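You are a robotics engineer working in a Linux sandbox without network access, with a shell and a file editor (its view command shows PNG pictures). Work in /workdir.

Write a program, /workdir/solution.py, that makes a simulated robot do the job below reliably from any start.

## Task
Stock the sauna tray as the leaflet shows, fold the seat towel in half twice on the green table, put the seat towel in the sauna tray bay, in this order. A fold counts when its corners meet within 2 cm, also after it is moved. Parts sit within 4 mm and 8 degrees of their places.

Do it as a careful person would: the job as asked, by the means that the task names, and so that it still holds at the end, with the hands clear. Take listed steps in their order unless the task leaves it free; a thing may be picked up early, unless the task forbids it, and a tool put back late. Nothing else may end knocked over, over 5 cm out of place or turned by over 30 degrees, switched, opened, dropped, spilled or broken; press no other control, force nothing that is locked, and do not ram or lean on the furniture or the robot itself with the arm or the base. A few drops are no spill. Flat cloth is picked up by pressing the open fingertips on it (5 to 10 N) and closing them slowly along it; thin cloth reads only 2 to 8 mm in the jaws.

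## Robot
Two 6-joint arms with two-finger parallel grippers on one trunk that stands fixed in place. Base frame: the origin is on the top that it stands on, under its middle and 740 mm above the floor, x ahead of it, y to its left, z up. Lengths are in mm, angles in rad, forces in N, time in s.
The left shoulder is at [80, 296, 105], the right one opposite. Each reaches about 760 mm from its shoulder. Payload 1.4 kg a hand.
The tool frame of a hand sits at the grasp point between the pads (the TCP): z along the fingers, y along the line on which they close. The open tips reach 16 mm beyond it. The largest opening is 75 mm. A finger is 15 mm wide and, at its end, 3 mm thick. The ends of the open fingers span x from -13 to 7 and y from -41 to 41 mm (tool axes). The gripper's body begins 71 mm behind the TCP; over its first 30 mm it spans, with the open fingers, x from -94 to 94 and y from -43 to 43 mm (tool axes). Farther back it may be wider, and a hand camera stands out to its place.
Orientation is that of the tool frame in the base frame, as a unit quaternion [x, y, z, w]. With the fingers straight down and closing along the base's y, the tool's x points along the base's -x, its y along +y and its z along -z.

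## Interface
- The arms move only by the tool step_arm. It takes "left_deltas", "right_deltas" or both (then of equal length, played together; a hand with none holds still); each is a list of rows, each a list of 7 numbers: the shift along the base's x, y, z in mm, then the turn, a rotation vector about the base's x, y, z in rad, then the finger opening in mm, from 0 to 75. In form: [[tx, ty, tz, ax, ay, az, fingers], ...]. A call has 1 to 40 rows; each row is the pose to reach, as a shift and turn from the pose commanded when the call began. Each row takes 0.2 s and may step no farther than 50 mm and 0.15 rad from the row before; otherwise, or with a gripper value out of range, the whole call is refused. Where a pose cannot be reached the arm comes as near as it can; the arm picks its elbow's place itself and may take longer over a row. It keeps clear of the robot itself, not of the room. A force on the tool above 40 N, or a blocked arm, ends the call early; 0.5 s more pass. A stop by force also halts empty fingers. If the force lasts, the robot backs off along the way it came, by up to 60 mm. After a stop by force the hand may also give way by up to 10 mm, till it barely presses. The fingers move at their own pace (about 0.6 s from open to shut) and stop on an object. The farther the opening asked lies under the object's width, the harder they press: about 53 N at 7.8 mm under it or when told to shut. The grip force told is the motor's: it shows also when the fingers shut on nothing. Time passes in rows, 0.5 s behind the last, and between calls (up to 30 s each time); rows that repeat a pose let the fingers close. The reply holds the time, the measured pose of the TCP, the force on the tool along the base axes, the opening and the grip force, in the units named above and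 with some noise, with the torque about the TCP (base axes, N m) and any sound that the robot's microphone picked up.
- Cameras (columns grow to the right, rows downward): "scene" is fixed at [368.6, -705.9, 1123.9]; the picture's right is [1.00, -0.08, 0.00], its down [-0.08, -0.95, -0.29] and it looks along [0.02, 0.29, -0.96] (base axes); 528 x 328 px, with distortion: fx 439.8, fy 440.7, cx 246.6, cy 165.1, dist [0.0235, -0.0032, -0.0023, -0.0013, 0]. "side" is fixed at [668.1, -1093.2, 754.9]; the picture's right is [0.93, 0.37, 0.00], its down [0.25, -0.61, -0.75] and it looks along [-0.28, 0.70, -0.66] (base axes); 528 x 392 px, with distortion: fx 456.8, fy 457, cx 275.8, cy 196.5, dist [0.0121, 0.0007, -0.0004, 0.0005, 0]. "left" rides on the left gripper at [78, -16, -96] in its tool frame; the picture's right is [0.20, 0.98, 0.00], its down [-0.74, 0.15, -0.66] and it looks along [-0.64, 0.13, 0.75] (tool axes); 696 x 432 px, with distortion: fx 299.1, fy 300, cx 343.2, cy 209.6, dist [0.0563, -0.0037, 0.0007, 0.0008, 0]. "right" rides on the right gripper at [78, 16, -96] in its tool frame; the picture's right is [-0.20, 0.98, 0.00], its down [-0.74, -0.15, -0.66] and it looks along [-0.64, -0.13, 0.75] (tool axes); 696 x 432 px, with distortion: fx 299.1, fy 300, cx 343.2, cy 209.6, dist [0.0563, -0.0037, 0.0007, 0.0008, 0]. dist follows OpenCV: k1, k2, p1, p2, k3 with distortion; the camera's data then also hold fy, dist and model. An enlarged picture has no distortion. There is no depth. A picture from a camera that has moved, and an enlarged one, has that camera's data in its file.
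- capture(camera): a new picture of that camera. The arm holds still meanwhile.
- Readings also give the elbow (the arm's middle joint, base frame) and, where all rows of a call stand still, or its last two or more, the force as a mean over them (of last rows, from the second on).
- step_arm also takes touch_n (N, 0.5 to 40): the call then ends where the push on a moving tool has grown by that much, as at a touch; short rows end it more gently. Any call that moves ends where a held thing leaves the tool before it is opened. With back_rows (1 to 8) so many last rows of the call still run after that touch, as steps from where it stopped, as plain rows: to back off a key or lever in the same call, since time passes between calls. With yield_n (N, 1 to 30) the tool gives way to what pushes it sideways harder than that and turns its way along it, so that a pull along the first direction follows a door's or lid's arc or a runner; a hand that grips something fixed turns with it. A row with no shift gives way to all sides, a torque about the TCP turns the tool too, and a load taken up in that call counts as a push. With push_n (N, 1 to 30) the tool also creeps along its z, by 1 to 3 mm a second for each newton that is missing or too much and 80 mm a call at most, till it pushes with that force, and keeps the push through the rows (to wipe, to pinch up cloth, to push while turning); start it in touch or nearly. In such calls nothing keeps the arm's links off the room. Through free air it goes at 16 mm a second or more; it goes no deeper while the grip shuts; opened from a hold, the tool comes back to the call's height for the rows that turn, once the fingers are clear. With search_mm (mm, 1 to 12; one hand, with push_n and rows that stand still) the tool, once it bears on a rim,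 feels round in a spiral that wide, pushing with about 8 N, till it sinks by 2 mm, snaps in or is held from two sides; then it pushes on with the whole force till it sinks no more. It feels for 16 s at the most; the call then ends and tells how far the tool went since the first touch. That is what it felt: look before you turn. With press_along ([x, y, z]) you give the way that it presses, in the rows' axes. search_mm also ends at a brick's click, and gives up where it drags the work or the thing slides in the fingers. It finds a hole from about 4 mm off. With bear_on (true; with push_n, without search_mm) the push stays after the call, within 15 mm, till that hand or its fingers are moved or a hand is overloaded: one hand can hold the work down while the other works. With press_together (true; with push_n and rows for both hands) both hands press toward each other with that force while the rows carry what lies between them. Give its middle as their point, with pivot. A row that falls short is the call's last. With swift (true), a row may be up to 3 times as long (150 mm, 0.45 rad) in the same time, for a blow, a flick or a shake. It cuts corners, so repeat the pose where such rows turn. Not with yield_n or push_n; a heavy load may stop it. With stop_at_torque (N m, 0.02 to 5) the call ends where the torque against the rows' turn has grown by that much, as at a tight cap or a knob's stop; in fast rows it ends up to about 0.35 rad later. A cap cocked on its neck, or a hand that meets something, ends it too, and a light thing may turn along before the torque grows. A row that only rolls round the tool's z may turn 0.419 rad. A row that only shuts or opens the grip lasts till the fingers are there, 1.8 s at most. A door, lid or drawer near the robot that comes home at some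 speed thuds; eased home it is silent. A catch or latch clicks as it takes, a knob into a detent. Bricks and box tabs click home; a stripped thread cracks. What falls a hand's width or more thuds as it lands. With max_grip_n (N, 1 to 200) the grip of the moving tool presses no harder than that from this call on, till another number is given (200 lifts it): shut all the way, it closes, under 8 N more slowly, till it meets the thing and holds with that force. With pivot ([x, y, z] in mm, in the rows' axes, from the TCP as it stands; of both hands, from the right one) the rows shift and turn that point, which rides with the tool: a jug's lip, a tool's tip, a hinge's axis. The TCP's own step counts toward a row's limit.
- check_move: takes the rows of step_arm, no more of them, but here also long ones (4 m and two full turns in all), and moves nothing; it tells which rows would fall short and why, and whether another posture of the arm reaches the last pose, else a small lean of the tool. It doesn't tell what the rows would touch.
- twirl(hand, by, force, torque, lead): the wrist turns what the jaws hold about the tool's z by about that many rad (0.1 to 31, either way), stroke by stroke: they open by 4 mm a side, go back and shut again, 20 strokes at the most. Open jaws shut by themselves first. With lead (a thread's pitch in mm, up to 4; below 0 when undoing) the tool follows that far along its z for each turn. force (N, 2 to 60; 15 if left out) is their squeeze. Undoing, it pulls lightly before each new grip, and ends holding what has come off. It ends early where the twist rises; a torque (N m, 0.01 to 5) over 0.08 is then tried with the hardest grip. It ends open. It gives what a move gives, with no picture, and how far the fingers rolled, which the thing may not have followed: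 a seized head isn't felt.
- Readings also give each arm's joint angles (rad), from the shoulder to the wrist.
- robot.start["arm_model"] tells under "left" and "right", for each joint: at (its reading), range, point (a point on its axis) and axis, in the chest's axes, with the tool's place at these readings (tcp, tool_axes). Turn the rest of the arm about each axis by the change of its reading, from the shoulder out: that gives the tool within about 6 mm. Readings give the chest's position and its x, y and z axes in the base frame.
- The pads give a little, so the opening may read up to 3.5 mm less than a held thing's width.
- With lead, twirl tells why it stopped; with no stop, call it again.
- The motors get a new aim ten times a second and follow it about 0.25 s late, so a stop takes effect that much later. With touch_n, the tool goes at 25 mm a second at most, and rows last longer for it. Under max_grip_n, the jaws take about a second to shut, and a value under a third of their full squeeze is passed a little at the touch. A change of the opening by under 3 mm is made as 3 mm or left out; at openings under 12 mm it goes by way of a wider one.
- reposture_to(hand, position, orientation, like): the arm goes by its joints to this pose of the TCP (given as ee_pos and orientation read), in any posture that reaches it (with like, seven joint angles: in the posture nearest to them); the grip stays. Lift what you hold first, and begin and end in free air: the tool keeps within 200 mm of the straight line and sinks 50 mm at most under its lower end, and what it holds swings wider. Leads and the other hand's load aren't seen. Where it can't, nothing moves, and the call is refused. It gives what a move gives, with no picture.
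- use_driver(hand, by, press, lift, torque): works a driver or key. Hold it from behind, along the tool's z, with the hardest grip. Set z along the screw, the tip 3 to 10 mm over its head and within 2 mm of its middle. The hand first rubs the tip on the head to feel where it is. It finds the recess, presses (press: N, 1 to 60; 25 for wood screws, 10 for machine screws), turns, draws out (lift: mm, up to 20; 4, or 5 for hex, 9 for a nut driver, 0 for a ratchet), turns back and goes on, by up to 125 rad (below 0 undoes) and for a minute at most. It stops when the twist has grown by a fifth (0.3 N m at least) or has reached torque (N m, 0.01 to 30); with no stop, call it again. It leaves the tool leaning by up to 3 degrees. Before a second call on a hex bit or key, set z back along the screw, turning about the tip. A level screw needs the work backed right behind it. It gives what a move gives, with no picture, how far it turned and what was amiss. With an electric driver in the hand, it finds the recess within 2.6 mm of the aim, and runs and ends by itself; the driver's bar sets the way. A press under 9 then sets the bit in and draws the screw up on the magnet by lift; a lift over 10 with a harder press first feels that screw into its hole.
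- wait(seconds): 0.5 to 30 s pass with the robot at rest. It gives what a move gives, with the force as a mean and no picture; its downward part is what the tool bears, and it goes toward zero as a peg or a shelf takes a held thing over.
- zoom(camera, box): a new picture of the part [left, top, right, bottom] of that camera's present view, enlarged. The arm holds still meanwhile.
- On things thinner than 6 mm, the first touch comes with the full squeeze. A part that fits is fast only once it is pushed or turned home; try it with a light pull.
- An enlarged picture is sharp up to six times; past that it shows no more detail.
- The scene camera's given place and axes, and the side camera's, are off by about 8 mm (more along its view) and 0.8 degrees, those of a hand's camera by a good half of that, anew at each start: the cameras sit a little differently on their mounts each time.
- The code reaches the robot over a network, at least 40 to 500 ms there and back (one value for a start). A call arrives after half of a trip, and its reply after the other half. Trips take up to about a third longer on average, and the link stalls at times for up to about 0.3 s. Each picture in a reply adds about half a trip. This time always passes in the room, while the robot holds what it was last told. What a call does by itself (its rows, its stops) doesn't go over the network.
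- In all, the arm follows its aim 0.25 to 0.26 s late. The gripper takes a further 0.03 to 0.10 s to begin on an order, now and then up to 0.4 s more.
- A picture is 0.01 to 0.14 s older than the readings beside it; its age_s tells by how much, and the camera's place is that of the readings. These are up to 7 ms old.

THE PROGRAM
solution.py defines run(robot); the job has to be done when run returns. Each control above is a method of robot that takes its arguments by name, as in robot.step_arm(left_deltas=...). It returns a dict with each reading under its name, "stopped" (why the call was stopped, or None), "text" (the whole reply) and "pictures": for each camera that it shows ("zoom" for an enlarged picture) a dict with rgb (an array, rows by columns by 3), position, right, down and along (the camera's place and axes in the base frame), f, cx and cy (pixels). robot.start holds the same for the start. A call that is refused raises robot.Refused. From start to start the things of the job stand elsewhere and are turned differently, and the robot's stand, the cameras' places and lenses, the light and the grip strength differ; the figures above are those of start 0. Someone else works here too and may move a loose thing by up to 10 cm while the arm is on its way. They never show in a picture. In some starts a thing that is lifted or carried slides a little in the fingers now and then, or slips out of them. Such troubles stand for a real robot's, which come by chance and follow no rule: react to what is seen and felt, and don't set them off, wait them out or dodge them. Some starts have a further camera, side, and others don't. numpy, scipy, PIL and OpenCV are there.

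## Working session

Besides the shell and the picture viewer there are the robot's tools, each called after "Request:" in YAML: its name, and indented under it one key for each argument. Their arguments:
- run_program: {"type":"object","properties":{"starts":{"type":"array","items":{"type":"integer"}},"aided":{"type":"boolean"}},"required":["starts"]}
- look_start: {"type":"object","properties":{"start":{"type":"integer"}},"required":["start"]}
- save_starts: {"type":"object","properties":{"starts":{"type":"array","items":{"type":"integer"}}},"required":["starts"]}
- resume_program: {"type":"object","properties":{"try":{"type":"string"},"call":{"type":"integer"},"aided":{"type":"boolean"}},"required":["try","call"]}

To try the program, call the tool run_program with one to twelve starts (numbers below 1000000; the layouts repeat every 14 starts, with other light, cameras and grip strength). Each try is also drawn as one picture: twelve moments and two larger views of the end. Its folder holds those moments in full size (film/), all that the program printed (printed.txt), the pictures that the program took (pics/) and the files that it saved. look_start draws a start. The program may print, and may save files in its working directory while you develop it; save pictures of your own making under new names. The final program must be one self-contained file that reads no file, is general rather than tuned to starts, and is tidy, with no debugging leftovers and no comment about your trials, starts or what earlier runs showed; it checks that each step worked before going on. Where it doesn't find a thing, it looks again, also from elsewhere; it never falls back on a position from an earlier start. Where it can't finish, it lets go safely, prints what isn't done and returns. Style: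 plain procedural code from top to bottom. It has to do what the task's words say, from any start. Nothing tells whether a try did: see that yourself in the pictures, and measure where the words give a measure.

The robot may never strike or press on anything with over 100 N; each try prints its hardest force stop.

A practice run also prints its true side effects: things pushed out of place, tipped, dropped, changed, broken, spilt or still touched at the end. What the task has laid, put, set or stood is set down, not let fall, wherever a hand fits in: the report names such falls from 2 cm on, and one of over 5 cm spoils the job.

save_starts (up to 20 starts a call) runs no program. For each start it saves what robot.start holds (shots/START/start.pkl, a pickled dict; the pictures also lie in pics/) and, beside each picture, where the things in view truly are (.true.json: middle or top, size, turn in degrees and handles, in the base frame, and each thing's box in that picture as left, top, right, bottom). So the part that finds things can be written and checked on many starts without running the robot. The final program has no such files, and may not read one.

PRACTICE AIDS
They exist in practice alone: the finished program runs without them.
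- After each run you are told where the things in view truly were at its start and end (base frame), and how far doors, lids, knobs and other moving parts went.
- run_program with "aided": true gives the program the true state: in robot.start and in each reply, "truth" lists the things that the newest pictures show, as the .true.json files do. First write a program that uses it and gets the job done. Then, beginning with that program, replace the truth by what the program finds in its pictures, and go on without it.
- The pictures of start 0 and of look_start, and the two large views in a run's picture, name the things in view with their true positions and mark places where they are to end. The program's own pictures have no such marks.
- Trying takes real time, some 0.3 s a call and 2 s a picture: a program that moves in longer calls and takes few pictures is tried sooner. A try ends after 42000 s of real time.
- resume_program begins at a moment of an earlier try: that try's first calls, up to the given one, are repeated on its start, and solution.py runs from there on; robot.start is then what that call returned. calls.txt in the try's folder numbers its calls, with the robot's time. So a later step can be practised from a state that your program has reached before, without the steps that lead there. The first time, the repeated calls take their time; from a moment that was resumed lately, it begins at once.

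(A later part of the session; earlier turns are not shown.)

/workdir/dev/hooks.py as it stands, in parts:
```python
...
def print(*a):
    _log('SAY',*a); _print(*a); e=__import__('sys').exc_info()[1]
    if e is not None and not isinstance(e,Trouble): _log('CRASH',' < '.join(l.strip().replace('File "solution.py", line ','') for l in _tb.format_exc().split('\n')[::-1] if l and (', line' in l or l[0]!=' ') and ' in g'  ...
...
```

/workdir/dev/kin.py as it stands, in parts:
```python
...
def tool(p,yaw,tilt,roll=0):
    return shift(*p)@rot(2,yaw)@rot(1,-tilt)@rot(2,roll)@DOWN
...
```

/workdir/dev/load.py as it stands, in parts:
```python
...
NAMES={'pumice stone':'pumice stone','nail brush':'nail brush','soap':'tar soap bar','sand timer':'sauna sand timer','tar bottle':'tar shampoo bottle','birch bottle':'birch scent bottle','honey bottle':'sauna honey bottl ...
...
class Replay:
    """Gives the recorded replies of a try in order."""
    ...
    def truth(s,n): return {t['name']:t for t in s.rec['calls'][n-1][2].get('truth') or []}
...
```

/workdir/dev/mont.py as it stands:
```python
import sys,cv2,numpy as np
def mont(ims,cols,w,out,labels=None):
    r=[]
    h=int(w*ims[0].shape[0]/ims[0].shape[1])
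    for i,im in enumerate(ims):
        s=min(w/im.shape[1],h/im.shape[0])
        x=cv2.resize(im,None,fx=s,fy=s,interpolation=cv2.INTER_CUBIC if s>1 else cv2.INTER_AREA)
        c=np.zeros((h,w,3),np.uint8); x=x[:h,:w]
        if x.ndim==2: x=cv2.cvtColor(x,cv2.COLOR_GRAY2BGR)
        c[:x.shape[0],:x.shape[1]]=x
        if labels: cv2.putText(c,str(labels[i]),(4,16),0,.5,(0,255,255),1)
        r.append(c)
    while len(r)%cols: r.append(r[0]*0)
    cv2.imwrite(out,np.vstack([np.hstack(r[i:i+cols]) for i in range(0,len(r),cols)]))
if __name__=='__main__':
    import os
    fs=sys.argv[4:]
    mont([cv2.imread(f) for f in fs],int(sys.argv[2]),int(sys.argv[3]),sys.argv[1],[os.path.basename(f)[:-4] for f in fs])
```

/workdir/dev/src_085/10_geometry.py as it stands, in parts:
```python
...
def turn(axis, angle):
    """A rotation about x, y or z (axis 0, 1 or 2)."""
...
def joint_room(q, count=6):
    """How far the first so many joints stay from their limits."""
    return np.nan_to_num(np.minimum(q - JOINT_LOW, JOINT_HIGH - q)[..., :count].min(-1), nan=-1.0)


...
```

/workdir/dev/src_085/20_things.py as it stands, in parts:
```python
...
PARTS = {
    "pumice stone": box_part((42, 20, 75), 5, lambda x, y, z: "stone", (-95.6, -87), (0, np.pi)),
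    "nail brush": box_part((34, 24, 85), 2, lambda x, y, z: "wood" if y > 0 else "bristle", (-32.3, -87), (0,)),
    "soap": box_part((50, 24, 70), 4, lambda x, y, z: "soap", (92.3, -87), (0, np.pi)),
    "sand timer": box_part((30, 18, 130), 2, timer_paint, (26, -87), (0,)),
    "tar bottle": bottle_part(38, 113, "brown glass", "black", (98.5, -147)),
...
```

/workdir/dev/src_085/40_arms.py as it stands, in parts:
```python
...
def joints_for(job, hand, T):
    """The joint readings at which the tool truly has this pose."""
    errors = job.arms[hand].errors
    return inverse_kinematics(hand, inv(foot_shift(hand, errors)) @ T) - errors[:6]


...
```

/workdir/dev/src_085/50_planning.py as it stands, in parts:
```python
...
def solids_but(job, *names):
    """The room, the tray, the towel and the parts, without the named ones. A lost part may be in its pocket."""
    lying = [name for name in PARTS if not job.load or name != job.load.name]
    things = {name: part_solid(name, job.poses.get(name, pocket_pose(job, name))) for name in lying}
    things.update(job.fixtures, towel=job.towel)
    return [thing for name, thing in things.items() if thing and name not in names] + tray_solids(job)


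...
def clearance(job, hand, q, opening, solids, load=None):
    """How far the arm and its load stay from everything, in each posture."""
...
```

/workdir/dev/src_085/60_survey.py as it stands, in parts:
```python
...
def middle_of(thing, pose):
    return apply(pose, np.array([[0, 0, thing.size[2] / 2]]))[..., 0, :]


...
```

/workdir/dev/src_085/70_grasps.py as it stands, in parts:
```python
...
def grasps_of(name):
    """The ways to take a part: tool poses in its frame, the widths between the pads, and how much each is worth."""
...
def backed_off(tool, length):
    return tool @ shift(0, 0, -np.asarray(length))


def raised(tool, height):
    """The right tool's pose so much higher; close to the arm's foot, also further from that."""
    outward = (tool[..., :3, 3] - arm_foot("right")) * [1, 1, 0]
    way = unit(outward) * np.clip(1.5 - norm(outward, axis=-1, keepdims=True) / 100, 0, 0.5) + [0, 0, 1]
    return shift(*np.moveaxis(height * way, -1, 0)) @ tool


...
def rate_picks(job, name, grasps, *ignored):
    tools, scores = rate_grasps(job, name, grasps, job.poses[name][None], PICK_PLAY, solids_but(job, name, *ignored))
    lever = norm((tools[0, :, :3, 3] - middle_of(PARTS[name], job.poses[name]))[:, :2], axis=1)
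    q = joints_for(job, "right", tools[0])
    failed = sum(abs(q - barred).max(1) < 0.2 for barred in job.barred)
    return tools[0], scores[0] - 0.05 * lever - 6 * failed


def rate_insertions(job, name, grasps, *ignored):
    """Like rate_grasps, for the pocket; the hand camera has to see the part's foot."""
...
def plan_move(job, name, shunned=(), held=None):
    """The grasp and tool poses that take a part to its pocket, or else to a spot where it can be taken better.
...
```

```bash
cd /workdir; grep -v locate runs/085_start194/log.txt | sed -n '/STOCK honey/,/STOCK lotion/p' | cut -c1-200 | head -90; cat > dev/t150.py <<'EOF'
from load import *
R=Replay('085_start194')
for n in (247,261,272,276,287,310,320,330,340,350,360):
    t=R.truth(n).get(NAMES['honey bottle'])
    if t: print(n,t['centre'],t['yaw'],t['tilt'])
EOF
cd dev; python t150.py
```

```text
245 t468 STOCK honey bottle
245 t468 LOOK_OVER honey bottle
246 t471   step r 11 d -165.8 297.0 -2.1 at 218 -293 168 F 0 -1 1 gap 40.7 0.0  
247 t471 PLAN lotion bottle relay 15 t0 h63 w34
247 t471 TAKE
248 t502   step r 9 d 38.4 -53.9 -19.8 at 256 -345 148 F -1 -1 -1 gap 49.7 0.1  
250 t505   step r 4 d -0.3 -1.9 -40.1 at 255 -348 108 F 0 0 0 gap 49.7 0.1  
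251 t507   step r 5 d 0.5 1.2 -45.8 at 256 -347 64 F 0 -0 1 gap 49.7 0.0  
252 t508   step r 3 d 0.0 0.0 0.0 at 256 -347 63 F -2 0 -0 gap 31.4 56.2 {'max_grip_n': 55} 
253 t510   step r 4 d -0.1 0.0 38.0 at 257 -346 98 F 1 0 -2 gap 31.4 56.6  
254 t510   held 254 lotion bottle moved -0.0 0.0 -0.0 | -0.0 -0.0 0.0 err -0.4 -1.0 0.4
254 t510 SET_DOWN
255 t513   step r 6 d 134.1 77.7 23.4 at 392 -268 123 F -2 -0 -2 gap 31.4 56.3  
256 t513   held 256 lotion bottle moved -0.0 0.0 -0.0 | -0.0 -0.0 0.0 err -1.2 -0.9 -0.8
257 t518   step r 19 d 0.4 -1.1 -74.7 at 390 -270 63 F -1 0 -0 gap 31.4 57.1 {'touch_n': 7} stopped in row 18 (right hand): the force on the tool changed by as much as was asked; the
257 t518 LET_GO
258 t520   step r 2 d 0.0 0.0 0.0 at 391 -270 63 F -1 -1 -1 gap 50.4 0.0  
259 t522   step r 7 d -0.3 0.5 75.0 at 391 -269 135 F -1 -0 -0 gap 50.4 0.1  
259 t522 LOOK_OVER honey bottle
260 t525   step r 7 d -184.3 64.7 7.9 at 207 -208 148 F -0 -0 1 gap 50.4 0.1  
261 t525 PLAN honey bottle pocket -inf t-180 h48 w41
262 t529   step r 3 d -30.0 -66.1 -17.4 at 177 -272 131 F -0 0 -0 gap 2.8 0.2  
263 t532   step r 14 d -16.9 -6.0 -43.5 at 161 -276 97 F 0 0 0 gap 2.8 0.0 {'touch_n': 7} stopped in row 12 (right hand): the force on the tool changed by as much as was asked; the
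264 t536   step r 14 d 64.4 -26.3 0.3 at 224 -301 90 F -0 0 -1 gap 2.8 0.0 {'push_n': 7} 
265 t537   step r 3 d -0.1 0.0 35.0 at 226 -301 124 F -1 -0 -1 gap 2.8 0.1  
265 t537 SAY Trying again: the hand has no way to take the honey bottle where it was.
265 t537 RECOVER honey bottle
266 t539   step r 5 d -0.1 0.0 40.0 at 226 -302 163 F -1 1 -0 gap 2.8 0.0  
267 t544   step r 20 d -310.1 -293.4 138.2 at -81 -595 304 F -0 -1 1 gap 2.8 0.0  
268 t545   step r 3 d -87.8 39.2 28.2 at -170 -556 330 F -0 0 1 gap 2.8 0.1  
273 t545 LOOK_OVER honey bottle
274 t556   step r 20 d 367.8 65.9 -157.0 at 199 -489 173 F -0 -1 1 gap 2.8 0.0  
275 t558   step r 6 d 24.6 84.4 -26.3 at 223 -407 147 F 1 -1 -0 gap 2.8 0.0  
276 t558 PLAN honey bottle pocket -inf t-180 h48 w41
277 t591   step r 12 d -12.8 101.8 -56.8 at 208 -306 92 F 2 -1 0 gap 2.8 0.1  
278 t595   step r 13 d 2.9 0.1 -44.6 at 209 -305 56 F -0 -0 2 gap 2.8 0.0 {'touch_n': 7} stopped in row 13 (right hand): the force on the tool changed by as much as was asked; the
279 t598   step r 14 d 26.6 -64.0 0.3 at 237 -367 38 F -1 1 -1 gap 2.8 0.2 {'push_n': 7} 
280 t600   step r 3 d -0.1 0.0 35.0 at 237 -368 70 F 0 -0 -1 gap 2.8 0.0  
280 t600 SAY Trying again: the hand has no way to take the honey bottle where it was.
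280 t600 RECOVER honey bottle
281 t601   step r 4 d -0.1 0.0 40.0 at 236 -369 111 F -1 0 -0 gap 2.8 0.0  
282 t602   step r 2 d -0.0 0.0 20.0 at 237 -370 133 F -2 0 0 gap 2.8 0.1  
283 t607   step r 19 d -405.3 -186.2 198.8 at -167 -552 329 F 0 -1 -0 gap 2.8 0.0  
288 t607 FIND_PARTS scene
303 t607 LOOK_OVER honey bottle
304 t627   step r 20 d 439.1 162.8 -152.9 at 272 -393 180 F 1 0 1 gap 2.8 0.1  
305 t629   step r 7 d -40.0 140.8 -32.4 at 232 -252 147 F -1 -0 -0 gap 2.8 0.1  
306 t629 PLAN honey bottle pocket -inf t-180 h48 w41
307 t664   step r 18 d -14.0 -60.6 -57.9 at 215 -313 89 F 1 -0 0 gap 2.8 0.1  
308 t667   step r 13 d 2.2 1.0 -42.1 at 218 -311 56 F -0 -0 1 gap 2.8 0.0 {'touch_n': 7} stopped in row 13 (right hand): the force on the tool changed by as much as was asked; the
309 t671   step r 14 d 49.4 -49.1 0.2 at 268 -359 42 F -1 2 0 gap 2.8 0.0 {'push_n': 7} 
310 t672   step r 3 d -0.1 0.0 35.0 at 269 -360 76 F -0 0 -1 gap 2.8 0.1  
310 t672 SAY Trying again: the hand has no way to take the honey bottle where it was.
310 t672 RECOVER honey bottle
311 t674   step r 4 d -0.1 0.0 40.0 at 269 -359 117 F 0 0 -1 gap 2.8 0.1  
312 t675   step r 3 d -0.0 0.0 20.0 at 269 -359 136 F 0 0 -1 gap 2.8 0.2  
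313 t680   step r 19 d -436.8 -196.5 195.4 at -167 -555 332 F 0 -1 -0 gap 2.8 0.0  
318 t680 LOOK_OVER honey bottle
319 t690   step r 20 d 343.0 96.6 -179.8 at 175 -460 153 F -0 1 0 gap 2.8 0.1  
320 t692   step r 1 d 4.4 16.0 -5.5 at 180 -444 147 F -1 -1 1 gap 2.8 0.0  
321 t692 PLAN honey bottle relay 5 t60 h40 w41
321 t692 TAKE
322 t709   step r 8 d 93.8 115.6 -77.6 at 272 -328 68 F -1 0 -0 gap 56.6 0.1  
324 t711   step r 1 d -3.8 1.7 -7.6 at 267 -326 61 F 0 -0 1 gap 56.6 0.0  
325 t713   step r 5 d -20.9 4.4 -39.4 at 246 -323 22 F 2 0 -1 gap 56.6 0.1  
326 t715   step r 3 d 0.0 0.0 0.0 at 245 -323 22 F 2 -0 2 gap 37.6 56.9 {'max_grip_n': 55} 
327 t716   step r 4 d -0.1 0.0 38.0 at 251 -323 57 F 0 0 -1 gap 37.6 56.6  
328 t716   held 328 honey bottle moved 0.0 0.0 0.0 | 0.0 -0.0 0.0 err -0.8 -2.2 1.2
328 t716 SET_DOWN
329 t722   step r 19 d 259.0 -79.2 43.7 at 502 -399 101 F 1 -0 -0 gap 37.6 56.6  
330 t722   held 330 honey bottle moved 0.0 0.0 0.0 | 0.0 -0.0 0.0 err 1.6 -2.5 1.0
331 t728   step r 20 d 8.7 -3.6 -65.4 at 519 -407 44 F -1 -0 3 gap 37.6 56.6 {'touch_n': 7} 
332 t729   step r 2 d -8.5 4.2 -16.7 at 520 -406 45 F -2 0 -1 gap 37.6 56.9 {'touch_n': 7} stopped in row 2 (right hand): the force on the tool changed by as much as was asked; the 
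332 t729 LET_GO
333 t731   step r 2 d 0.0 0.0 0.0 at 520 -406 45 F -1 1 1 gap 56.6 0.1  
334 t732   step r 5 d -48.1 10.2 24.6 at 472 -397 68 F 1 -0 -1 gap 56.6 0.0  
334 t732 LOOK_OVER honey bottle
335 t734   step r 6 d -49.6 39.4 77.7 at 422 -356 147 F -0 -1 -2 gap 56.6 0.1  
336 t734 PLAN honey bottle pocket 8 t60 h48 w41
336 t734 TAKE
337 t737   step r 4 d 44.1 -38.4 -62.0 at 465 -393 84 F -0 -1 1 gap 56.6 0.0  
339 t739   step r 2 d 17.2 -5.6 -8.8 at 481 -400 73 F -1 1 0 gap 56.6 0.0  
340 t741   step r 5 d 39.2 -8.1 -20.2 at 520 -408 53 F -2 0 0 gap 56.6 0.0  
341 t743   step r 3 d 0.0 0.0 0.0 at 521 -409 54 F 0 1 1 gap 37.5 56.8 {'max_grip_n': 55} 
342 t744   step r 4 d -0.1 0.0 38.0 at 520 -410 88 F -0 1 -2 gap 37.5 57.1  
343 t744   held 343 honey bottle moved 0.0 0.0 0.0 | -0.0 0.0 0.0 err -0.9 -2.7 -0.7
343 t744 INSERT
344 t749   step r 12 d -140.4 -175.6 48.4 at 378 -584 139 F 0 0 0 gap 37.5 56.5  
345 t749   held 345 honey bottle moved 0.0 0.0 0.0 | -0.0 0.0 0.0 err -1.2 -3.0 1.7
346 t753   step r 14 d -1.1 -5.9 -47.9 at 378 -588 90 F -1 1 -2 gap 37.5 56.7 {'touch_n': 7} 
247 [157.0, -282.0, 40.0] -98.0 0
261 [157.0, -282.0, 40.0] -98.0 0
272 [211.0, -299.0, 20.0] -107.0 90
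276 [211.0, -299.0, 20.0] -107.0 90
287 [221.0, -307.0, 20.0] -105.0 90
310 [248.0, -321.0, 20.0] -103.0 90
320 [248.0, -321.0, 20.0] -103.0 90
330 [500.0, -399.0, 102.0] -22.0 3
340 [520.0, -407.0, 46.0] -21.0 0
350 [376.0, -588.0, 52.0] -39.0 1
360 [377.0, -587.0, 46.0] -38.0 0
```

```bash
cd /workdir; cat > dev/t151.py <<'EOF'
from load import *
R=Replay('085_start194')
for n in (1,5,29,61,100,150,200,247):
    t=R.truth(n).get(NAMES['honey bottle'])
    if t: print(n,t['centre'],t['yaw'],t['tilt'])
print({t['name']:t['centre'] for t in R.start['truth']})
name='honey bottle'
for n in (261,276,306,321):
    job=R.job(n)
    print(n,{k:middle_of(PARTS[k],v).round() for k,v in job.poses.items() if k not in job.stocked},list(job.fixtures), inv(job.towel.inverse)[:3,3], job.towel.half)
    g=grasps_of(name)
    t=time.time()
    picks,sc=rate_picks(job,name,g)
    print('picks',np.isfinite(sc).sum(),sc.max(),time.time()-t)
    picks,sc=rate_picks(job,name,g,'lotion bottle')
    print('picks',np.isfinite(sc).sum(),sc.max())
    pl,d=rate_insertions(job,name,g)
    print('ins',np.isfinite(d).sum(),d.max())
EOF
cd dev; python t151.py; cat src/50_planning.py
```

```text
1 [157.0, -282.0, 40.0] -98.0 0
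5 [157.0, -282.0, 40.0] -98.0 0
29 [157.0, -282.0, 40.0] -98.0 0
61 [157.0, -282.0, 40.0] -98.0 0
100 [157.0, -282.0, 40.0] -98.0 0
150 [157.0, -282.0, 40.0] -98.0 0
200 [157.0, -282.0, 40.0] -98.0 0
247 [157.0, -282.0, 40.0] -98.0 0


# ---------------------------------------------------------------- keeping clear

# The robot lets its arms come no closer to each other than this.
ARM_GAP = 17


def solid(pose, size, radius=0.0):
    """A box with rounded upright edges that stands on the pose."""
    return SimpleNamespace(inverse=inv(pose @ shift(0, 0, size[2] / 2)).astype(np.float32),
                           half=np.float32(size) / 2, radius=np.float32(radius))


def part_solid(name, pose):
    part = PARTS[name]
    return solid(pose, part.size, part.size[0] / 2 if part.round else 2)


def pocket_pose(job, name):
    return job.tray @ shift(*PARTS[name].pocket, TRAY_FLOOR)


def tray_solids(job):
    """The block with the pockets and the three walls of the bay."""
    width, depth, top = TRAY_SIZE
    wall, block = (width - BAY_SIZE[0]) / 2, depth / 2 + BAY_MIDDLE[1] - BAY_SIZE[1] / 2
    boxes = [(0, (block - depth) / 2, width, block), (0, (depth - wall) / 2, width, wall),
             ((width - wall) / 2, 0, wall, depth), ((wall - width) / 2, 0, wall, depth)]
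    return [solid(job.tray @ shift(x, y, 0), (*size, top)) for x, y, *size in boxes]


def ground(job, points):
    """The height of table, bay or pocket block under the points."""
    flat = (points[..., :2] - job.tray[:2, 3]) @ job.tray[:2, :2]
    in_bay = (abs(flat - BAY_MIDDLE) < np.array(BAY_SIZE) / 2).all(-1)
    return np.where(in_bay, TRAY_FLOOR, TRAY_SIZE[2] * (abs(flat) < np.array(TRAY_SIZE[:2]) / 2).all(-1))


def solids_but(job, *names):
    """The room, the tray, the towel and the parts, without the named ones. A lost part may be in its pocket."""
    lying = [name for name in PARTS if not job.load or name != job.load.name]
    things = {name: part_solid(name, job.poses.get(name, pocket_pose(job, name))) for name in lying}
    things.update(job.fixtures, towel=job.towel)
    return [thing for name, thing in things.items() if thing and name not in names] + tray_solids(job)


def distance(balls, solids):
    """How far each set of spheres stays from the solids."""
    centres = balls[..., :3].reshape(-1, 3).astype(np.float32)
    nearest = np.full(len(centres), 200, np.float32)
    for thing in solids:
        x, y, z = abs(thing.inverse[:3, :3] @ centres.T + thing.inverse[:3, 3:]) - thing.half[:, None]
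        x, y = x + thing.radius, y + thing.radius
        flat = np.sqrt(np.maximum(x, 0) ** 2 + np.maximum(y, 0) ** 2) + np.minimum(np.maximum(x, y), 0) - thing.radius
        outside = np.sqrt(np.maximum(flat, 0) ** 2 + np.maximum(z, 0) ** 2)
        nearest = np.minimum(nearest, outside + np.minimum(np.maximum(flat, z), 0))
    return (nearest.reshape(balls.shape[:-1]) - balls[..., 3]).min(-1)


def apart(balls, others):
    """How far each set of spheres stays from another."""
    balls, others = np.float32(balls), np.float32(others)
    a, b = balls[..., :3], others[..., :3]
    squares = (a ** 2).sum(-1)[..., None] + (b ** 2).sum(-1)[..., None, :] - 2 * a @ np.swapaxes(b, -1, -2)
    return (np.sqrt(np.maximum(squares, 0)) - balls[..., 3:] - others[..., None, :, 3]).min((-1, -2))


def own_clearance(job, hand, q, opening, solids, load=None):
    """How far the arm and its load (spheres in the tool's frame) stay from solids and itself; and all its spheres."""
    upper, fore, wrist, tool = true_links(job, hand, np.nan_to_num(q))
    fingers = moved(tool, np.vstack(hand_spheres(hand, opening) + ([] if load is None else [load])))
    base = moved(upper, LINK_SPHERES[0])
    arm = np.concatenate([fingers, moved(fore, LINK_SPHERES[1]), moved(wrist, LINK_SPHERES[2])], -2)
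    return np.min([distance(arm, solids), 2 * distance(base[..., 1:, :], solids),
                   apart(fingers, base[..., LINK_SPHERES[0][:, 2] < 180, :]) - 2,
                   apart(fingers, moved(shift(*arm_foot(hand)), FOOT_SPHERES)) + 3,
                   400 * joint_room(q)], 0), np.concatenate([arm, base], -2)


def clearance(job, hand, q, opening, solids, load=None):
    """How far the arm and its load stay from everything, in each posture."""
    other, rooms = np.vstack(body_now(job, OTHER[hand])[4:]), []
    for block in np.array_split(q.reshape(-1, 6), q.size // 1200 + 1):
        room, whole = own_clearance(job, hand, block, opening, solids, load)
        floor = np.minimum(ground(job, whole[:, 0]), TRAY_FLOOR)
        bulk = whole[:, (whole[:1, :, 3] > 12).any(0) | (np.arange(whole.shape[1]) % 7 == 0)]
        rooms.append(np.min([room, (whole[..., 2] - whole[..., 3]).min(-1) + 6 - floor, apart(bulk, other) - ARM_GAP], 0))
    return np.concatenate(rooms).reshape(q.shape[:-1])


def stations(path):
    """Postures along a joint path, closer together near its ends, and about how far the tool has gone at each."""
    along = 350 * np.r_[0, np.cumsum(norm(np.diff(path, axis=0) * [1, 1, 1, 0.7, 0.7, 0.4], axis=1))] + np.linspace(0, 1, len(path))
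    near = np.minimum([0, 4, 10, 19, 32], along[-1] * np.arange(5) / 26)
    at = np.r_[near, np.linspace(near[-1], along[-1] - near[-1], 22)[1:-1], along[-1] - near[::-1]]
    return np.c_[np.stack([np.interp(at, along, joint) for joint in path.T], 1), at]


def route(job, hand, start, goal, opening, solids, load=None):
    """A joint path that bends round whatever stands between two postures."""
    share = np.linspace(0, 1, 41)
    line = start + np.sin(share[:, None] * np.pi / 2) ** 2 * (goal - start)
    bends = np.sin(np.pi * np.outer(share, [1, 2, 3]))
    ends = clearance(job, hand, line[[0, -1]], opening, solids, load)
    if ends[1] < -3:
        raise Trouble(f"no room for the {hand} arm at its goal")
    rng, best = np.random.default_rng(0), np.zeros((3, 6))
    for attempt, spread in enumerate([0, 0.06, 0.12, 0.08, 0.04, 0.03] + [0.3, 0.15, 0.08, 0.04] * 5):
        weights = best * rng.uniform(0.7, 1, (50 if spread else 1, 1, 1))
        weights += spread * rng.normal(size=weights.shape) * [[1], [0.5], [0.3]]
        weights[0] = best
        paths = np.array([stations(path) for path in line + bends @ weights])
        paths, gone = paths[..., :6], paths[..., 6]
        wanted = np.minimum(np.minimum(ends[0] + 0.25 * gone, ends[1] + 0.25 * (gone[:, -1:] - gone)), 28)
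        room = clearance(job, hand, paths, opening, solids, load)
        lack = np.maximum(wanted - room, 0) + 3 * np.maximum(np.minimum(wanted, 8) - room, 0)
        tool = true_links(job, hand, paths)[3][..., :3, 3]
        risk = np.maximum(tool[..., 2] - 320, 0) / 10 + (0 if load is None else np.maximum(40 - on_table(job, tool), 0) / 5)
        i = ((lack ** 2 + risk ** 2).sum(1) + 300 * (weights ** 2).sum((1, 2))).argmin()
        best, enough = weights[i], 25 if attempt == 0 else 6 if attempt == 25 else 16
        if (attempt == 0 or attempt % 4 == 1 < attempt) and (room[i] > np.minimum(wanted[i] - 4, enough)).all():
            if clearance(job, hand, paced({hand: paths[i]}, 8)[hand], opening, solids, load).min() > min(*ends, 8) - 2.5:
                return paths[i]
    raise Trouble(f"no free way for the {hand} arm")


def travel(job, hand, goal, opening=None, load=None):
    """Take the arm to a posture; an opening is made on the way."""
    wide = max(gap(job, hand), opening or 0)
    path = route(job, hand, joints_now(job, hand), goal, wide, solids_but(job), load)
    follow(job, {hand: path}, 33, None if opening is None else {hand: opening})


def outlook(cameras, points):
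    """How well hand cameras see the points: all of them past the shut fingers, and from steeply above."""
    x, y, z = np.moveaxis(apply(inv(cameras), points), -1, 0)
    free = np.minimum.reduce([1.05 * z - abs(x), y + 0.66 * z, np.maximum(abs(x) - 0.12 * z, 0) - 0.1 * z - y])
    seen = np.minimum(free / 60, 0.3)
    return seen.mean(1) + seen.min(1) + unit(cameras[:, None, :3, 3] - points)[..., 2].mean(1)


def viewpoints(job, hand, point, near, far, spread=None):
    """Postures in which the hand is well clear and its camera sees a point past the fingers.

    With points that are spread round it, only those that overlook them well are given, the best first.
    """
    low, high, count = [-0.7, -0.6, -1.1, near, -0.3, -0.5], [0.7, 1.0, 1.1, far, 0.3, -0.2], 2500
    if spread is not None:
        low, high, count = [-0.7, -0.6, -1.9, near, -0.65, -0.45], [0.7, 1.2, 1.9, far, 0.65, -0.1], 20000
    yaw, tilt, roll, reach, column, row = np.random.default_rng(1).uniform(low, high, (count, 6)).T
    tools = tool_at(np.zeros((count, 3)), heading(point - arm_foot(hand)) + yaw, tilt, roll)
    sight_line = reach[:, None] * unit(np.c_[column, row, np.ones(count)])
    tools[:, :3, 3] = point - apply(tools @ mount(job, hand), sight_line[:, None])[:, 0]
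    q = joints_for(job, hand, tools)
    usable = (joint_room(q) > 0.1) & (q[:, 1] > -0.6) & (tools[:, 2, 3] > 140)
    q = q[usable]
    if spread is not None:
        q = q[np.argsort(-outlook(tools[usable] @ mount(job, hand), spread))[:600]]
    room = clearance(job, hand, q, 75, solids_but(job))
    q = q[room > np.clip(room.max(initial=0) - 8, 10, 35)]
    if not len(q):
        raise Trouble(f"the {hand} camera can't get a view")
    return q


def nearest(postures, q):
    return postures[abs(postures - q).max(1).argmin()]Traceback (most recent call last):
  File "/workdir/dev/t151.py", line 6, in <module>
    print({t['name']:t['centre'] for t in R.start['truth']})
                     ~^^^^^^^^^^
KeyError: 'centre'
```

```bash
cd /workdir/dev; sed -i "s/print({t\['name'\]:t\['centre'\] for t in R.start\['truth'\]})/print({t['name']:t.get('centre') for t in R.start['truth']})/" t151.py; python t151.py; cat src/15_body.py; ls ../runs | grep -E "start(12|124|138|152|166|180)$"
```

```text
1 [157.0, -282.0, 40.0] -98.0 0
5 [157.0, -282.0, 40.0] -98.0 0
29 [157.0, -282.0, 40.0] -98.0 0
61 [157.0, -282.0, 40.0] -98.0 0
100 [157.0, -282.0, 40.0] -98.0 0
150 [157.0, -282.0, 40.0] -98.0 0
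200 [157.0, -282.0, 40.0] -98.0 0
247 [157.0, -282.0, 40.0] -98.0 0
{'tar shampoo bottle': [381.0, -262.0, 57.0], 'lotion bottle': [256.0, -347.0, 52.0], 'birch scent bottle': [262.0, -477.0, 49.0], 'sauna honey bottle': [157.0, -282.0, 40.0], 'tar soap bar': [334.0, -365.0, 35.0], 'sauna sand timer': [437.0, -307.0, 9.0], 'nail brush': [402.0, -199.0, 43.0], 'pumice stone': [128.0, -384.0, 38.0], 'seat towel': [240.0, -164.0, 21.0], 'green table': None, 'sauna tray bay': None, 'sauna tray': [502.0, -502.0, 15.0], 'leaflet': [726.0, -233.0, 133.0]}
261 {'honey bottle': array([ 157., -283.,   39.]), 'lotion bottle': array([ 389., -271.,   52.])} ['left foot', 'right foot', 'trunk', 'mast', 'wall', 'leaflet'] [ 262.22 -166.44   25.  ] [119.24  97.96  25.  ]
picks 1 1.8988023049564042 0.1338973045349121
picks 1 1.8988023049564042
ins 14 6.642923126508686
276 {'honey bottle': array([ 220., -308.,   40.]), 'lotion bottle': array([ 388., -272.,   51.])} ['left foot', 'right foot', 'trunk', 'mast', 'wall', 'leaflet'] [ 262.22 -166.44   25.  ] [119.24  97.96  25.  ]
picks 78 15.087064987400284 0.18559670448303223
picks 78 15.087064987400284
ins 14 6.642923126508686
306 {'lotion bottle': array([ 390., -273.,   50.]), 'honey bottle': array([ 224., -311.,   20.])} ['left foot', 'right foot', 'trunk', 'mast', 'wall', 'leaflet'] [ 262.22 -166.44   25.  ] [119.24  97.96  25.  ]
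picks 0 -inf 0.11385273933410645
picks 0 -inf
ins 14 6.642923126508686
321 {'lotion bottle': array([ 390., -273.,   50.]), 'honey bottle': array([ 247., -324.,   21.])} ['left foot', 'right foot', 'trunk', 'mast', 'wall', 'leaflet'] [ 262.22 -166.44   25.  ] [119.24  97.96  25.  ]
picks 22 6.718556878651795 0.11974167823791504
picks 22 6.718556878651795
ins 14 6.642923126508686


def spheres(start, end, count):
    """Rows of centre and radius along a line."""
    return np.linspace(start, end, count, dtype=float)


def moved(T, balls):
    centres = apply(T, balls[:, :3])
    return np.concatenate([centres, np.broadcast_to(balls[:, 3:], centres.shape[:-1] + (1,))], -1)


def hand_spheres(hand, opening):
    """The convex pieces of a hand in its tool frame, each as rows of centre and radius."""
    slices = [(14, -8, 2, 3), (4, -16, 3, 3), (-8, -27, 5, 4), (-22, -39, 7, 4), (-38, -56, 10, 4), (-55, -82, 13, 4)]
    finger = [spheres((7 - r, opening / 2 + r, z, r), (back + r, opening / 2 + r, z, r), n) for z, back, r, n in slices]
    fingers = [np.vstack(rows) * [1, side, 1, 1] for side in (-1, 1) for rows in (finger[:4], finger[3:])]
    rail = np.c_[grid(np.linspace(-82, -7, 4), np.linspace(-31, 31, 4), [-82]), np.full(16, 15)]
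    motor = np.vstack([spheres((-44, 0, -112, 32), (-44, 0, -170, 38), 4), spheres((-80, -14, -108, 17), (-80, 14, -108, 17), 2)])
    camera = np.array([[86, 17 * SIDE[hand], -110, 20.0]])
    return fingers + [rail, motor, camera, spheres((-10, 0, -125, 8), (75, 14 * SIDE[hand], -122, 8), 7)]


# Upper arm, forearm and wrist in their own frames, and the foot that they stand on.
LINK_SPHERES = [np.vstack([[0, 0, 0, 54], np.c_[grid([0], [-14, 14], np.linspace(38, UPPER_ARM, 7)), np.full(14, 33)]]),
                np.vstack([spheres((0, 0, 0, 45), (60, 0, 60, 42), 3), spheres((100, 0, 60, 38), (245, 0, 60, 40), 5)]),
                np.vstack([spheres((0, 0, 0, 40), (65, 0, -WRIST_DROP, 40), 4), [[25, 0, -WRIST_DROP, 38]]])]
FOOT_SPHERES = spheres((0, 0, -75, 55), (0, 0, 0, 55), 3)
009_start12
063_start124
066_start138
070_start152
080_start152
082_start166
084_start180
```

```bash
cd /workdir; for r in 063_start124 066_start138 070_start152 080_start152 082_start166 084_start180 085_start194; do echo $r; grep -E "PLAN (honey|lotion)|no way" runs/$r/log.txt | cut -c1-100; done; cat dev/src/10_geometry.py | sed -n 60,127p; cat > dev/t152.py <<'EOF'
from load import *
name='honey bottle'
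for run,n in (('085_start194',261),):
    R=Replay(run);job=R.job(n)
    g=grasps_of(name)
    tools=job.poses[name][None,None]@turn(2,PARTS[name].turns)[:,None]@g.tool
    q=joints_for(job,'right',tools)
    ok=(joint_room(q)>0.06)&(q[...,1]>-0.8)&(abs(q[...,4]-np.pi/2)<1.25)&(tools[...,2,2]<0.15)
    print(ok.sum(),(joint_room(q)>0.0).sum())
    solids=solids_but(job,name)
    rows=[]
    for i,j in np.argwhere(ok):
        r=[]
        for back,up in ((0,0),(0,38),(55,0),(28,0),(0,19)):
            way=joints_for(job,'right',raised(backed_off(tools[i,j],back),up))[None]
            r.append(clearance(job,'right',way,min(41+16*(up==0),75),solids)[0])
        way=q[i,j][None]
        rows.append([i,j,np.degrees(np.arccos(-g.tool[j,2,2])),g.tool[j,2,3],*r,clearance(job,'right',way,57,[])[0],clearance(job,'right',way,57,[job.towel])[0],clearance(job,'right',way,57,[job.fixtures['right foot']])[0],400*joint_room(way)[0]])
    rows=np.array(rows); print(rows[np.argsort(-rows[:,4:9].min(1))][:15].round(0))
    p=plan_move(job,name); print(p.score)
EOF
cd dev; python t152.py
```

```text
063_start124
066_start138
250 t381 PLAN lotion bottle relay 15 t-11 h63 w34
265 t432 PLAN honey bottle relay 4 t-29 h48 w41
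280 t472 PLAN honey bottle pocket 8 t60 h48 w41
302 t510 PLAN lotion bottle pocket 15 t6 h71 w34
070_start152
285 t451 PLAN lotion bottle relay 15 t-11 h63 w34
299 t506 PLAN honey bottle relay 4 t-41 h40 w41
314 t552 PLAN honey bottle pocket 8 t60 h48 w41
337 t596 PLAN lotion bottle pocket 15 t6 h71 w34
080_start152
082_start166
252 t414 PLAN lotion bottle relay 15 t0 h63 w34
267 t460 PLAN honey bottle relay 6 t-41 h40 w41
281 t498 PLAN honey bottle pocket 8 t60 h48 w41
304 t536 PLAN lotion bottle pocket 15 t6 h71 w34
084_start180
085_start194
247 t471 PLAN lotion bottle relay 15 t0 h63 w34
261 t525 PLAN honey bottle pocket -inf t-180 h48 w41
265 t537 SAY Trying again: the hand has no way to take the honey bottle where it was.
276 t558 PLAN honey bottle pocket -inf t-180 h48 w41
280 t600 SAY Trying again: the hand has no way to take the honey bottle where it was.
306 t629 PLAN honey bottle pocket -inf t-180 h48 w41
310 t672 SAY Trying again: the hand has no way to take the honey bottle where it was.
321 t692 PLAN honey bottle relay 5 t60 h40 w41
336 t734 PLAN honey bottle pocket 8 t60 h48 w41
357 t772 PLAN lotion bottle pocket 15 t6 h71 w34


def grid(*axes):
    """Every combination of the given values, one in a row."""
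    return np.stack(np.meshgrid(*axes, indexing="ij"), -1).reshape(-1, len(axes)).astype(float)


def blend(start, end, steps):
    """Poses on the straight line from start to end, both included."""
    share = np.linspace(0, 1, steps + 1)[:, None]
    poses = to_pose(share * to_vector(inv(start) @ end))
    return start @ poses


# ---------------------------------------------------------------- the arms

SIDE = {"left": -1.0, "right": 1.0}
OTHER = {"left": "right", "right": "left"}
JOINT_LOW = np.array([-2.583, -1.536, 0.5, -1.536, 0.1, -2.059])
JOINT_HIGH = np.array([3.019, 2.059, 3.054, 1.536, 3.04, 2.059])
UPPER_ARM, FOREARM, WRIST_DROP, TOOL_OFFSET = 264.0, (245.0, 60.0), 74.0, (44.0, 166.3)
DOWN = turn(1, np.pi)


def arm_foot(hand):
    return np.array([60.0, -300.0 * SIDE[hand], 105.0])


def links(hand, q):
    """The poses of upper arm, forearm, wrist and tool for the joint angles q."""
    side = SIDE[hand]
    upper = shift(*arm_foot(hand)) @ turn(2, side * q[..., 0]) @ shift(20, 0, 0) @ turn(1, q[..., 1])
    fore = upper @ shift(0, 0, UPPER_ARM) @ turn(1, q[..., 2] - np.pi / 2)
    wrist = fore @ shift(FOREARM[0], 0, FOREARM[1]) @ turn(1, q[..., 3] - np.pi / 2)
    tool = wrist @ shift(0, 0, -WRIST_DROP) @ turn(0, side * (np.pi / 2 - q[..., 4])) @ turn(2, -side * q[..., 5])
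    return upper, fore, wrist, tool @ shift(-TOOL_OFFSET[0], 0, -TOOL_OFFSET[1]) @ DOWN


def inverse_kinematics(hand, T):
    """The elbow-up joint angles for a tool pose; NaN where it is out of reach."""
    side = SIDE[hand]
    wrist = T[..., :3, :] @ np.array([-TOOL_OFFSET[0], 0, -TOOL_OFFSET[1], 1]) - arm_foot(hand)
    yaw = heading(wrist)
    M = turn(2, -yaw) @ T @ DOWN
    pitch = np.arctan2(M[..., 0, 2], M[..., 2, 2])
    sway = np.arcsin(np.clip(M[..., 1, 2], -1, 1))
    roll = np.arctan2(M[..., 1, 0], M[..., 1, 1])
    out = norm(wrist[..., :2], axis=-1) - 20 + WRIST_DROP * np.sin(pitch)
    up = wrist[..., 2] + WRIST_DROP * np.cos(pitch)
    fore = norm(FOREARM)
    cosine = (out ** 2 + up ** 2 - UPPER_ARM ** 2 - fore ** 2) / (2 * UPPER_ARM * fore)
    bend = np.arccos(np.where(abs(cosine) < 1, cosine, np.nan))
    shoulder = np.arctan2(out, up) - np.arctan2(fore * np.sin(bend), UPPER_ARM + fore * np.cos(bend))
    elbow = bend + np.arctan2(FOREARM[1], FOREARM[0])
    return np.stack([side * yaw, shoulder, elbow, pitch - shoulder - elbow + np.pi,
                     np.pi / 2 + side * sway, -side * roll], -1)


def joint_room(q, count=6):
    """How far the first so many joints stay from their limits."""
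    return np.nan_to_num(np.minimum(q - JOINT_LOW, JOINT_HIGH - q)[..., :count].min(-1), nan=-1.0)


def tool_at(point, yaw, tilt, roll=0.0):
    """Fingers down at a point, tipped forward by tilt towards the heading yaw, then rolled."""
    point = np.asarray(point, float)
    place = shift(point[..., 0], point[..., 1], point[..., 2])
    return place @ turn(2, yaw) @ turn(1, -np.asarray(tilt)) @ turn(2, roll) @ DOWN
2522 3310
[[ 20. 206.  36.  40.   3.  10.  13.   9.   3.   4.   3.   4. 129.]
 [ 20. 197.  42.  40.   3.  10.  18.  10.   3.   8.   3.   8. 119.]
 [ 20. 198.  42.  40.   3.  10.  18.  10.   3.   8.   3.   8. 119.]
 [ 19. 177.  54.  40.   3.  12.  14.   9.   3.   4.   3.   4. 117.]
 [ 19. 178.  54.  40.   3.  12.  14.   9.   3.   4.   3.   4. 117.]
 [ 20. 196.  42.  48.   3.  18.  15.  10.   6.   6.   3.   6. 104.]
 [ 20. 195.  42.  48.   3.  18.  15.  10.   6.   6.   3.   6. 104.]
 [ 20. 189.  48.  32.   3.   3.  24.  11.   3.   9.   3.   9. 123.]
 [ 20. 190.  48.  32.   3.   3.  24.  11.   3.   9.   3.   9. 123.]
 [ 20. 187.  48.  40.   3.  11.  21.  11.   3.  11.   3.  11. 108.]
 [ 20. 188.  48.  40.   3.  11.  21.  11.   3.  11.   3.  11. 108.]
 [ 20. 185.  48.  48.   3.  19.   8.  14.   6.   9.   3.   9.  94.]
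 [ 20. 186.  48.  48.   3.  19.   8.  14.   6.   9.   3.   9.  94.]
 [ 19. 165.  60.  48.   3.  16.   8.  10.   6.   4.   3.   4.  93.]
 [ 19. 166.  60.  48.   3.  16.   8.  10.   6.   4.   3.   4.  93.]]
3.134899660770342
```

```bash
cd /workdir; grep -n "job.towel" dev/src/*.py; sed -n '/^def view_towel/,/^def /p;/^def find_towel/,/^def /p' dev/src/60_survey.py; grep -c "no way" runs/0[78]*/log.txt | grep -v ":0"
```

```text
dev/src/50_planning.py:44:    things.update(job.fixtures, towel=job.towel)
dev/src/60_survey.py:366:    for name, thing in dict(job.fixtures, towel=job.towel).items():
dev/src/60_survey.py:382:    job.towel = find_towel(job)
dev/src/90_cloth.py:136:    job.towel = None
def view_towel(job):
    """The scene camera's view, enlarged on the towel."""
    view = look(job, "scene")
    points = unproject(view, np.argwhere(towel_mask(job, view)[0])[:, ::-1], 0)
    return look(job, "scene", grid(*zip(points.min(0) - [50, 50, 0], points.max(0) + [50, 50, 0])))


def find_towel(job):
def find_towel(job):
    """The towel as a solid."""
    view = view_towel(job)
    (x, y), size, degrees = cv2.minAreaRect(np.float32(unproject(view, np.argwhere(towel_mask(job, view)[0])[:, ::-1], 20)[:, :2]))
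    return solid(shift(x, y, 0) @ turn(2, np.radians(degrees)), (size[0] - 15, size[1] - 15, 50), min(size) / 2 - 8)


def find_mount(job, hand):
runs/070_start145/log.txt:4
runs/077_start169/log.txt:5
runs/082_start172/log.txt:1
runs/085_start194/log.txt:3
```

```bash
cd /workdir; for r in 070_start145 077_start169 082_start172; do echo $r; grep -E "SAY|PLAN.*inf|CRASH|END" runs/$r/log.txt | cut -c1-150 | head -24; done; cat dev/xlib.py | head -120
```

```text
070_start145
152 t220 SAY Trying again: the sand timer is no longer where it was.
184 t250 SAY Trying again: the hand has no way to take the sand timer.
197 t272 SAY Trying again: the hand has no way to take the sand timer.
210 t295 SAY Trying again: the hand has no way to take the sand timer.
226 t332 SAY Stopped because the hand has no way to take the sand timer. Not done: the sand timer is not stocked; the tar bottle is not stocked; the b
226 t332 END cpu 59 rss 385 3
077_start169
61 t138 SAY Trying again: the pumice stone has slid in the fingers.
198 t477 SAY Trying again: the sand timer slipped in the fingers.
221 t521 SAY Trying again: the hand has no way to take the sand timer.
234 t551 SAY Trying again: the hand has no way to take the sand timer.
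247 t580 SAY Trying again: the hand has no way to take the sand timer.
260 t608 SAY Trying again: the hand has no way to take the sand timer.
277 t653 SAY Stopped because the hand has no way to take the sand timer. Not done: the sand timer is not stocked; the tar bottle is not stocked; the b
277 t653 END cpu 141 rss 488 3
082_start172
91 t160 SAY Trying again: the nail brush slipped in the fingers.
175 t277 SAY Trying again: the nail brush is no longer where it was.
222 t352 SAY Trying again: the nail brush is no longer where it was.
288 t435 PLAN nail brush pocket -inf t-180 h53 w24
292 t451 SAY Trying again: the hand has no way to take the nail brush where it was.
366 t548 SAY Trying again: the fingers missed the nail brush.
846 t1534 SAY The tray is stocked, and the folded towel lies in its bay.
846 t1534 END cpu 349 rss 791 8


def _zoom(job,hand): look(job,hand,tool_now(job,hand)[:3,3]+grid([-55,55],[-55,55],[-25,10]))
def _aided(): return 'seat towel' in _D.truth
def _near(job,h,label):
    _zoom(job,h); t=_D.fresh.get('seat towel')
    if t:
        c=apply(inv(tool_now(job,h)),np.array(t['own_corners'])); i=np.where(norm(c,axis=1)<70)[0]
        _log(label,h,i,' | '.join(_f(x,0) for x in c[i]),'gap',gap(job,h))
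def _grips(job,*a):
    if holds_cloth(job,'right'): _near(job,'right','GRIP')
_wrap('let_down',before=_grips)
_wrap('pinch',lambda r,job,p:_near(job,p.hand,'TOOK'))
def _report(job,label,frame):
    t=_D.fresh.get('seat towel')
    if not t: return
    C=np.array(t['own_corners']); c=(C-C.mean(0))@frame[:3,:3]; c[:,2]=C[:,2]; c=c[np.argsort(c[:,2])]
    if label=='fold1':
        c=c[np.argsort(c[:,0])]; _log('STACK',label,'top-bottom near',_f((c[1]-c[0])*np.sign(c[1,2]-c[0,2]),0),'far',_f((c[3]-c[2])*np.sign(c[3,2]-c[2,2]),0))
    else: _log('STACK',label,' | '.join(_f(x,0) for x in c),'max %.0f'%norm(c[:,None,:2]-c[:,:2],axis=2).max())
def _after_inspect(r,job):
    layers=2*job.folds
    near,far=r; _log('SIDES',_f([norm(far[h].point-near[h].point) for h in SIDE]+[span(near),span(far)],0)); _report(job,'fold%d'%(layers//2),job.bench)
    if layers==4: _peek(job,at=(390,-100,0),size=130)
_wrap('inspect_fold',_after_inspect)
def _after_stow(job,*a): _peek(job,at=(540,-460,0),size=180); _report(job,'bay',job.tray)
_wrap('check_bay',before=_after_stow)
_wrap('choose_pinches',lambda r,job,e:_log('CHOSE',{p.hand:_f(p.tip.point[:2],0) for p in r}))
_wrap('nearby_tip',lambda r,*a:(_log('CLOSER'),_after_corner(r,None)))
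_wrap('stretch',lambda r,job:_log('STRETCH %.0f'%(2*r)))

_persist=persist
def persist(job,step,tries): return _persist(job,step,min(tries,4))

def _auto(robot):
    """Find the try and call that this run resumes."""
    import glob,os
    for d in sorted(glob.glob('/workdir/runs/*/rec.pkl'))[::-1]:
        name=d.split('/')[-2]
        if name[:3]<'066': break
        if not any(abs(float(l.split()[1][1:])-robot.start['t'])<40 and ' '.join('%.0f'%v for v in robot.start['right_ee_pos'])[:3] in l for l in open(d[:-7]+'log.txt') if ' step ' in l): continue
        rec=_pk.load(open(d,'rb'))
        if rec['calls'][0][0]=='old': continue
        best=min(((sum(norm(np.subtract(c[2][k],robot.start[k])) for k in ('left_ee_pos','right_ee_pos','t')),i+1) for i,c in enumerate(rec['calls']) if 'left_ee_pos' in c[2]))
        if best[0]<4:
            del rec; _print('resuming',name,best); return _resume(robot,name,best[1])
    raise SystemError('no match')

class _Cap(BaseException): pass
def _cap(*a,**k):
    if len(_D.calls)>_D.cap and not _D.capped: _D.capped=True; raise SystemError('call cap')
_D.cap=1100; _D.capped=False
_wrap('towel_outlines',before=_cap)

def _next():
    k=int(open('/workdir/tmp/k').read()); open('/workdir/tmp/k','w').write(str(k+1)); return k

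def _before_pat(job,hand): _zoom(job,hand); _report(job,'prepat',job.tray)
_wrap('pat',before=_before_pat)
_wrap('lower_corner',lambda r,job,e:_log('LOWER',_f(r[:2,3],0)))
_wrap('feel_pleat',lambda r,job,p,d:_log('PLEAT',p.hand,'%.1f'%r))
```

```bash
cd /workdir; for r in runs/07[89]_* runs/08*; do s=${r##*start}; echo "$r L$((s%14)) $(grep -E 'PLEAT|STRETCH [0-9]' $r/log.txt | awk '{if($3=="PLEAT") printf "%s%s ",substr($4,1,1),$5; else printf "[%s] ",$4}' | cut -c1-170)"; done | sort -k2,2V
```

```text
runs/083_start182 L0 
runs/083_start183 L1 l0.2 r0.0 [310] 
runs/082_start170 L2 
runs/083_start184 L2 l1.5 r0.0 [311] 
runs/082_start171 L3 [327] 
runs/084_start185 L3 l1.6 r0.1 [305] 
runs/082_start172 L4 [315] 
runs/084_start186 L4 l0.5 r0.0 [311] 
runs/085_start200 L4 l0.8 r0.0 [314] 
runs/078_start159 L5 
runs/082_start173 L5 [304] [299] [316] [308] [341] [265] 
runs/084_start187 L5 l0.2 r3.3 [309] l1.9 r0.2 [285] l9.0 r2.7 l2.2 r7.5 [263] [261] l2.0 r2.5 [417] l0.0 r6.4 [507] l2.5 r3.4 [386] l0.0 r7.3 [304] [292] l2.6 r1.6 [313] l3.1 r5.9 r9.0 [205]
runs/085_start201 L5 l0.1 r3.2 [307] l1.2 r3.9 [278] l0.0 r6.9 [324] l1.9 r2.3 [270] l1.6 r2.1 [304] l2.0 r2.4 [256] l2.6 r8.7 r9.0 [301] l1.5 r0.7 [291] 
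runs/083_start174 L6 l1.1 r0.0 [320] 
runs/085_start188 L6 l1.0 r0.0 [321] 
runs/082_start175 L7 [308] 
runs/084_start189 L7 l1.4 r0.1 [304] l3.8 r7.8 [222] l7.4 r0.3 [300] l1.0 r0.0 [195] l3.5 r8.9 [272] l4.2 r1.6 [443] l5.3 r2.8 [398] l1.1 r0.1 [393] l4.1 r2.8 [361] l3.1 r9.0 r9.0 [273] [287]
runs/083_start176 L8 l0.0 r0.2 [310] [279] l0.0 r0.0 [280] [282] l0.0 r0.0 [294] [281] l0.0 l0.0 l0.0 l7.5 r1.5 [203] l4.4 r2.3 [463] l1.1 r6.6 [463] [467] l9.0 r9.0 [243] 
runs/085_start190 L8 l0.0 r0.0 [318] 
runs/081_start149 L9 [317] 
runs/082_start177 L9 [304] 
runs/084_start191 L9 l5.3 r0.4 [314] l7.8 r9.0 [240] [243] l2.8 r4.3 [256] l0.0 r0.6 [370] 
runs/083_start178 L10 l0.7 r0.0 [309] 
runs/085_start192 L10 l1.7 r0.0 [319] 
runs/079_start165 L11 [310] 
runs/083_start179 L11 l1.7 r0.0 [311] 
runs/085_start193 L11 l5.7 r0.0 [321] l0.2 r0.0 [286] 
runs/080_start152 L12 
runs/082_start166 L12 [307] 
runs/084_start180 L12 
runs/085_start194 L12 l4.6 r0.0 [324] 
runs/082_start167 L13 [303] 
runs/084_start181 L13 l1.2 r0.0 [305] grep: runs/082_start170/log.txt: No such file or directory
```

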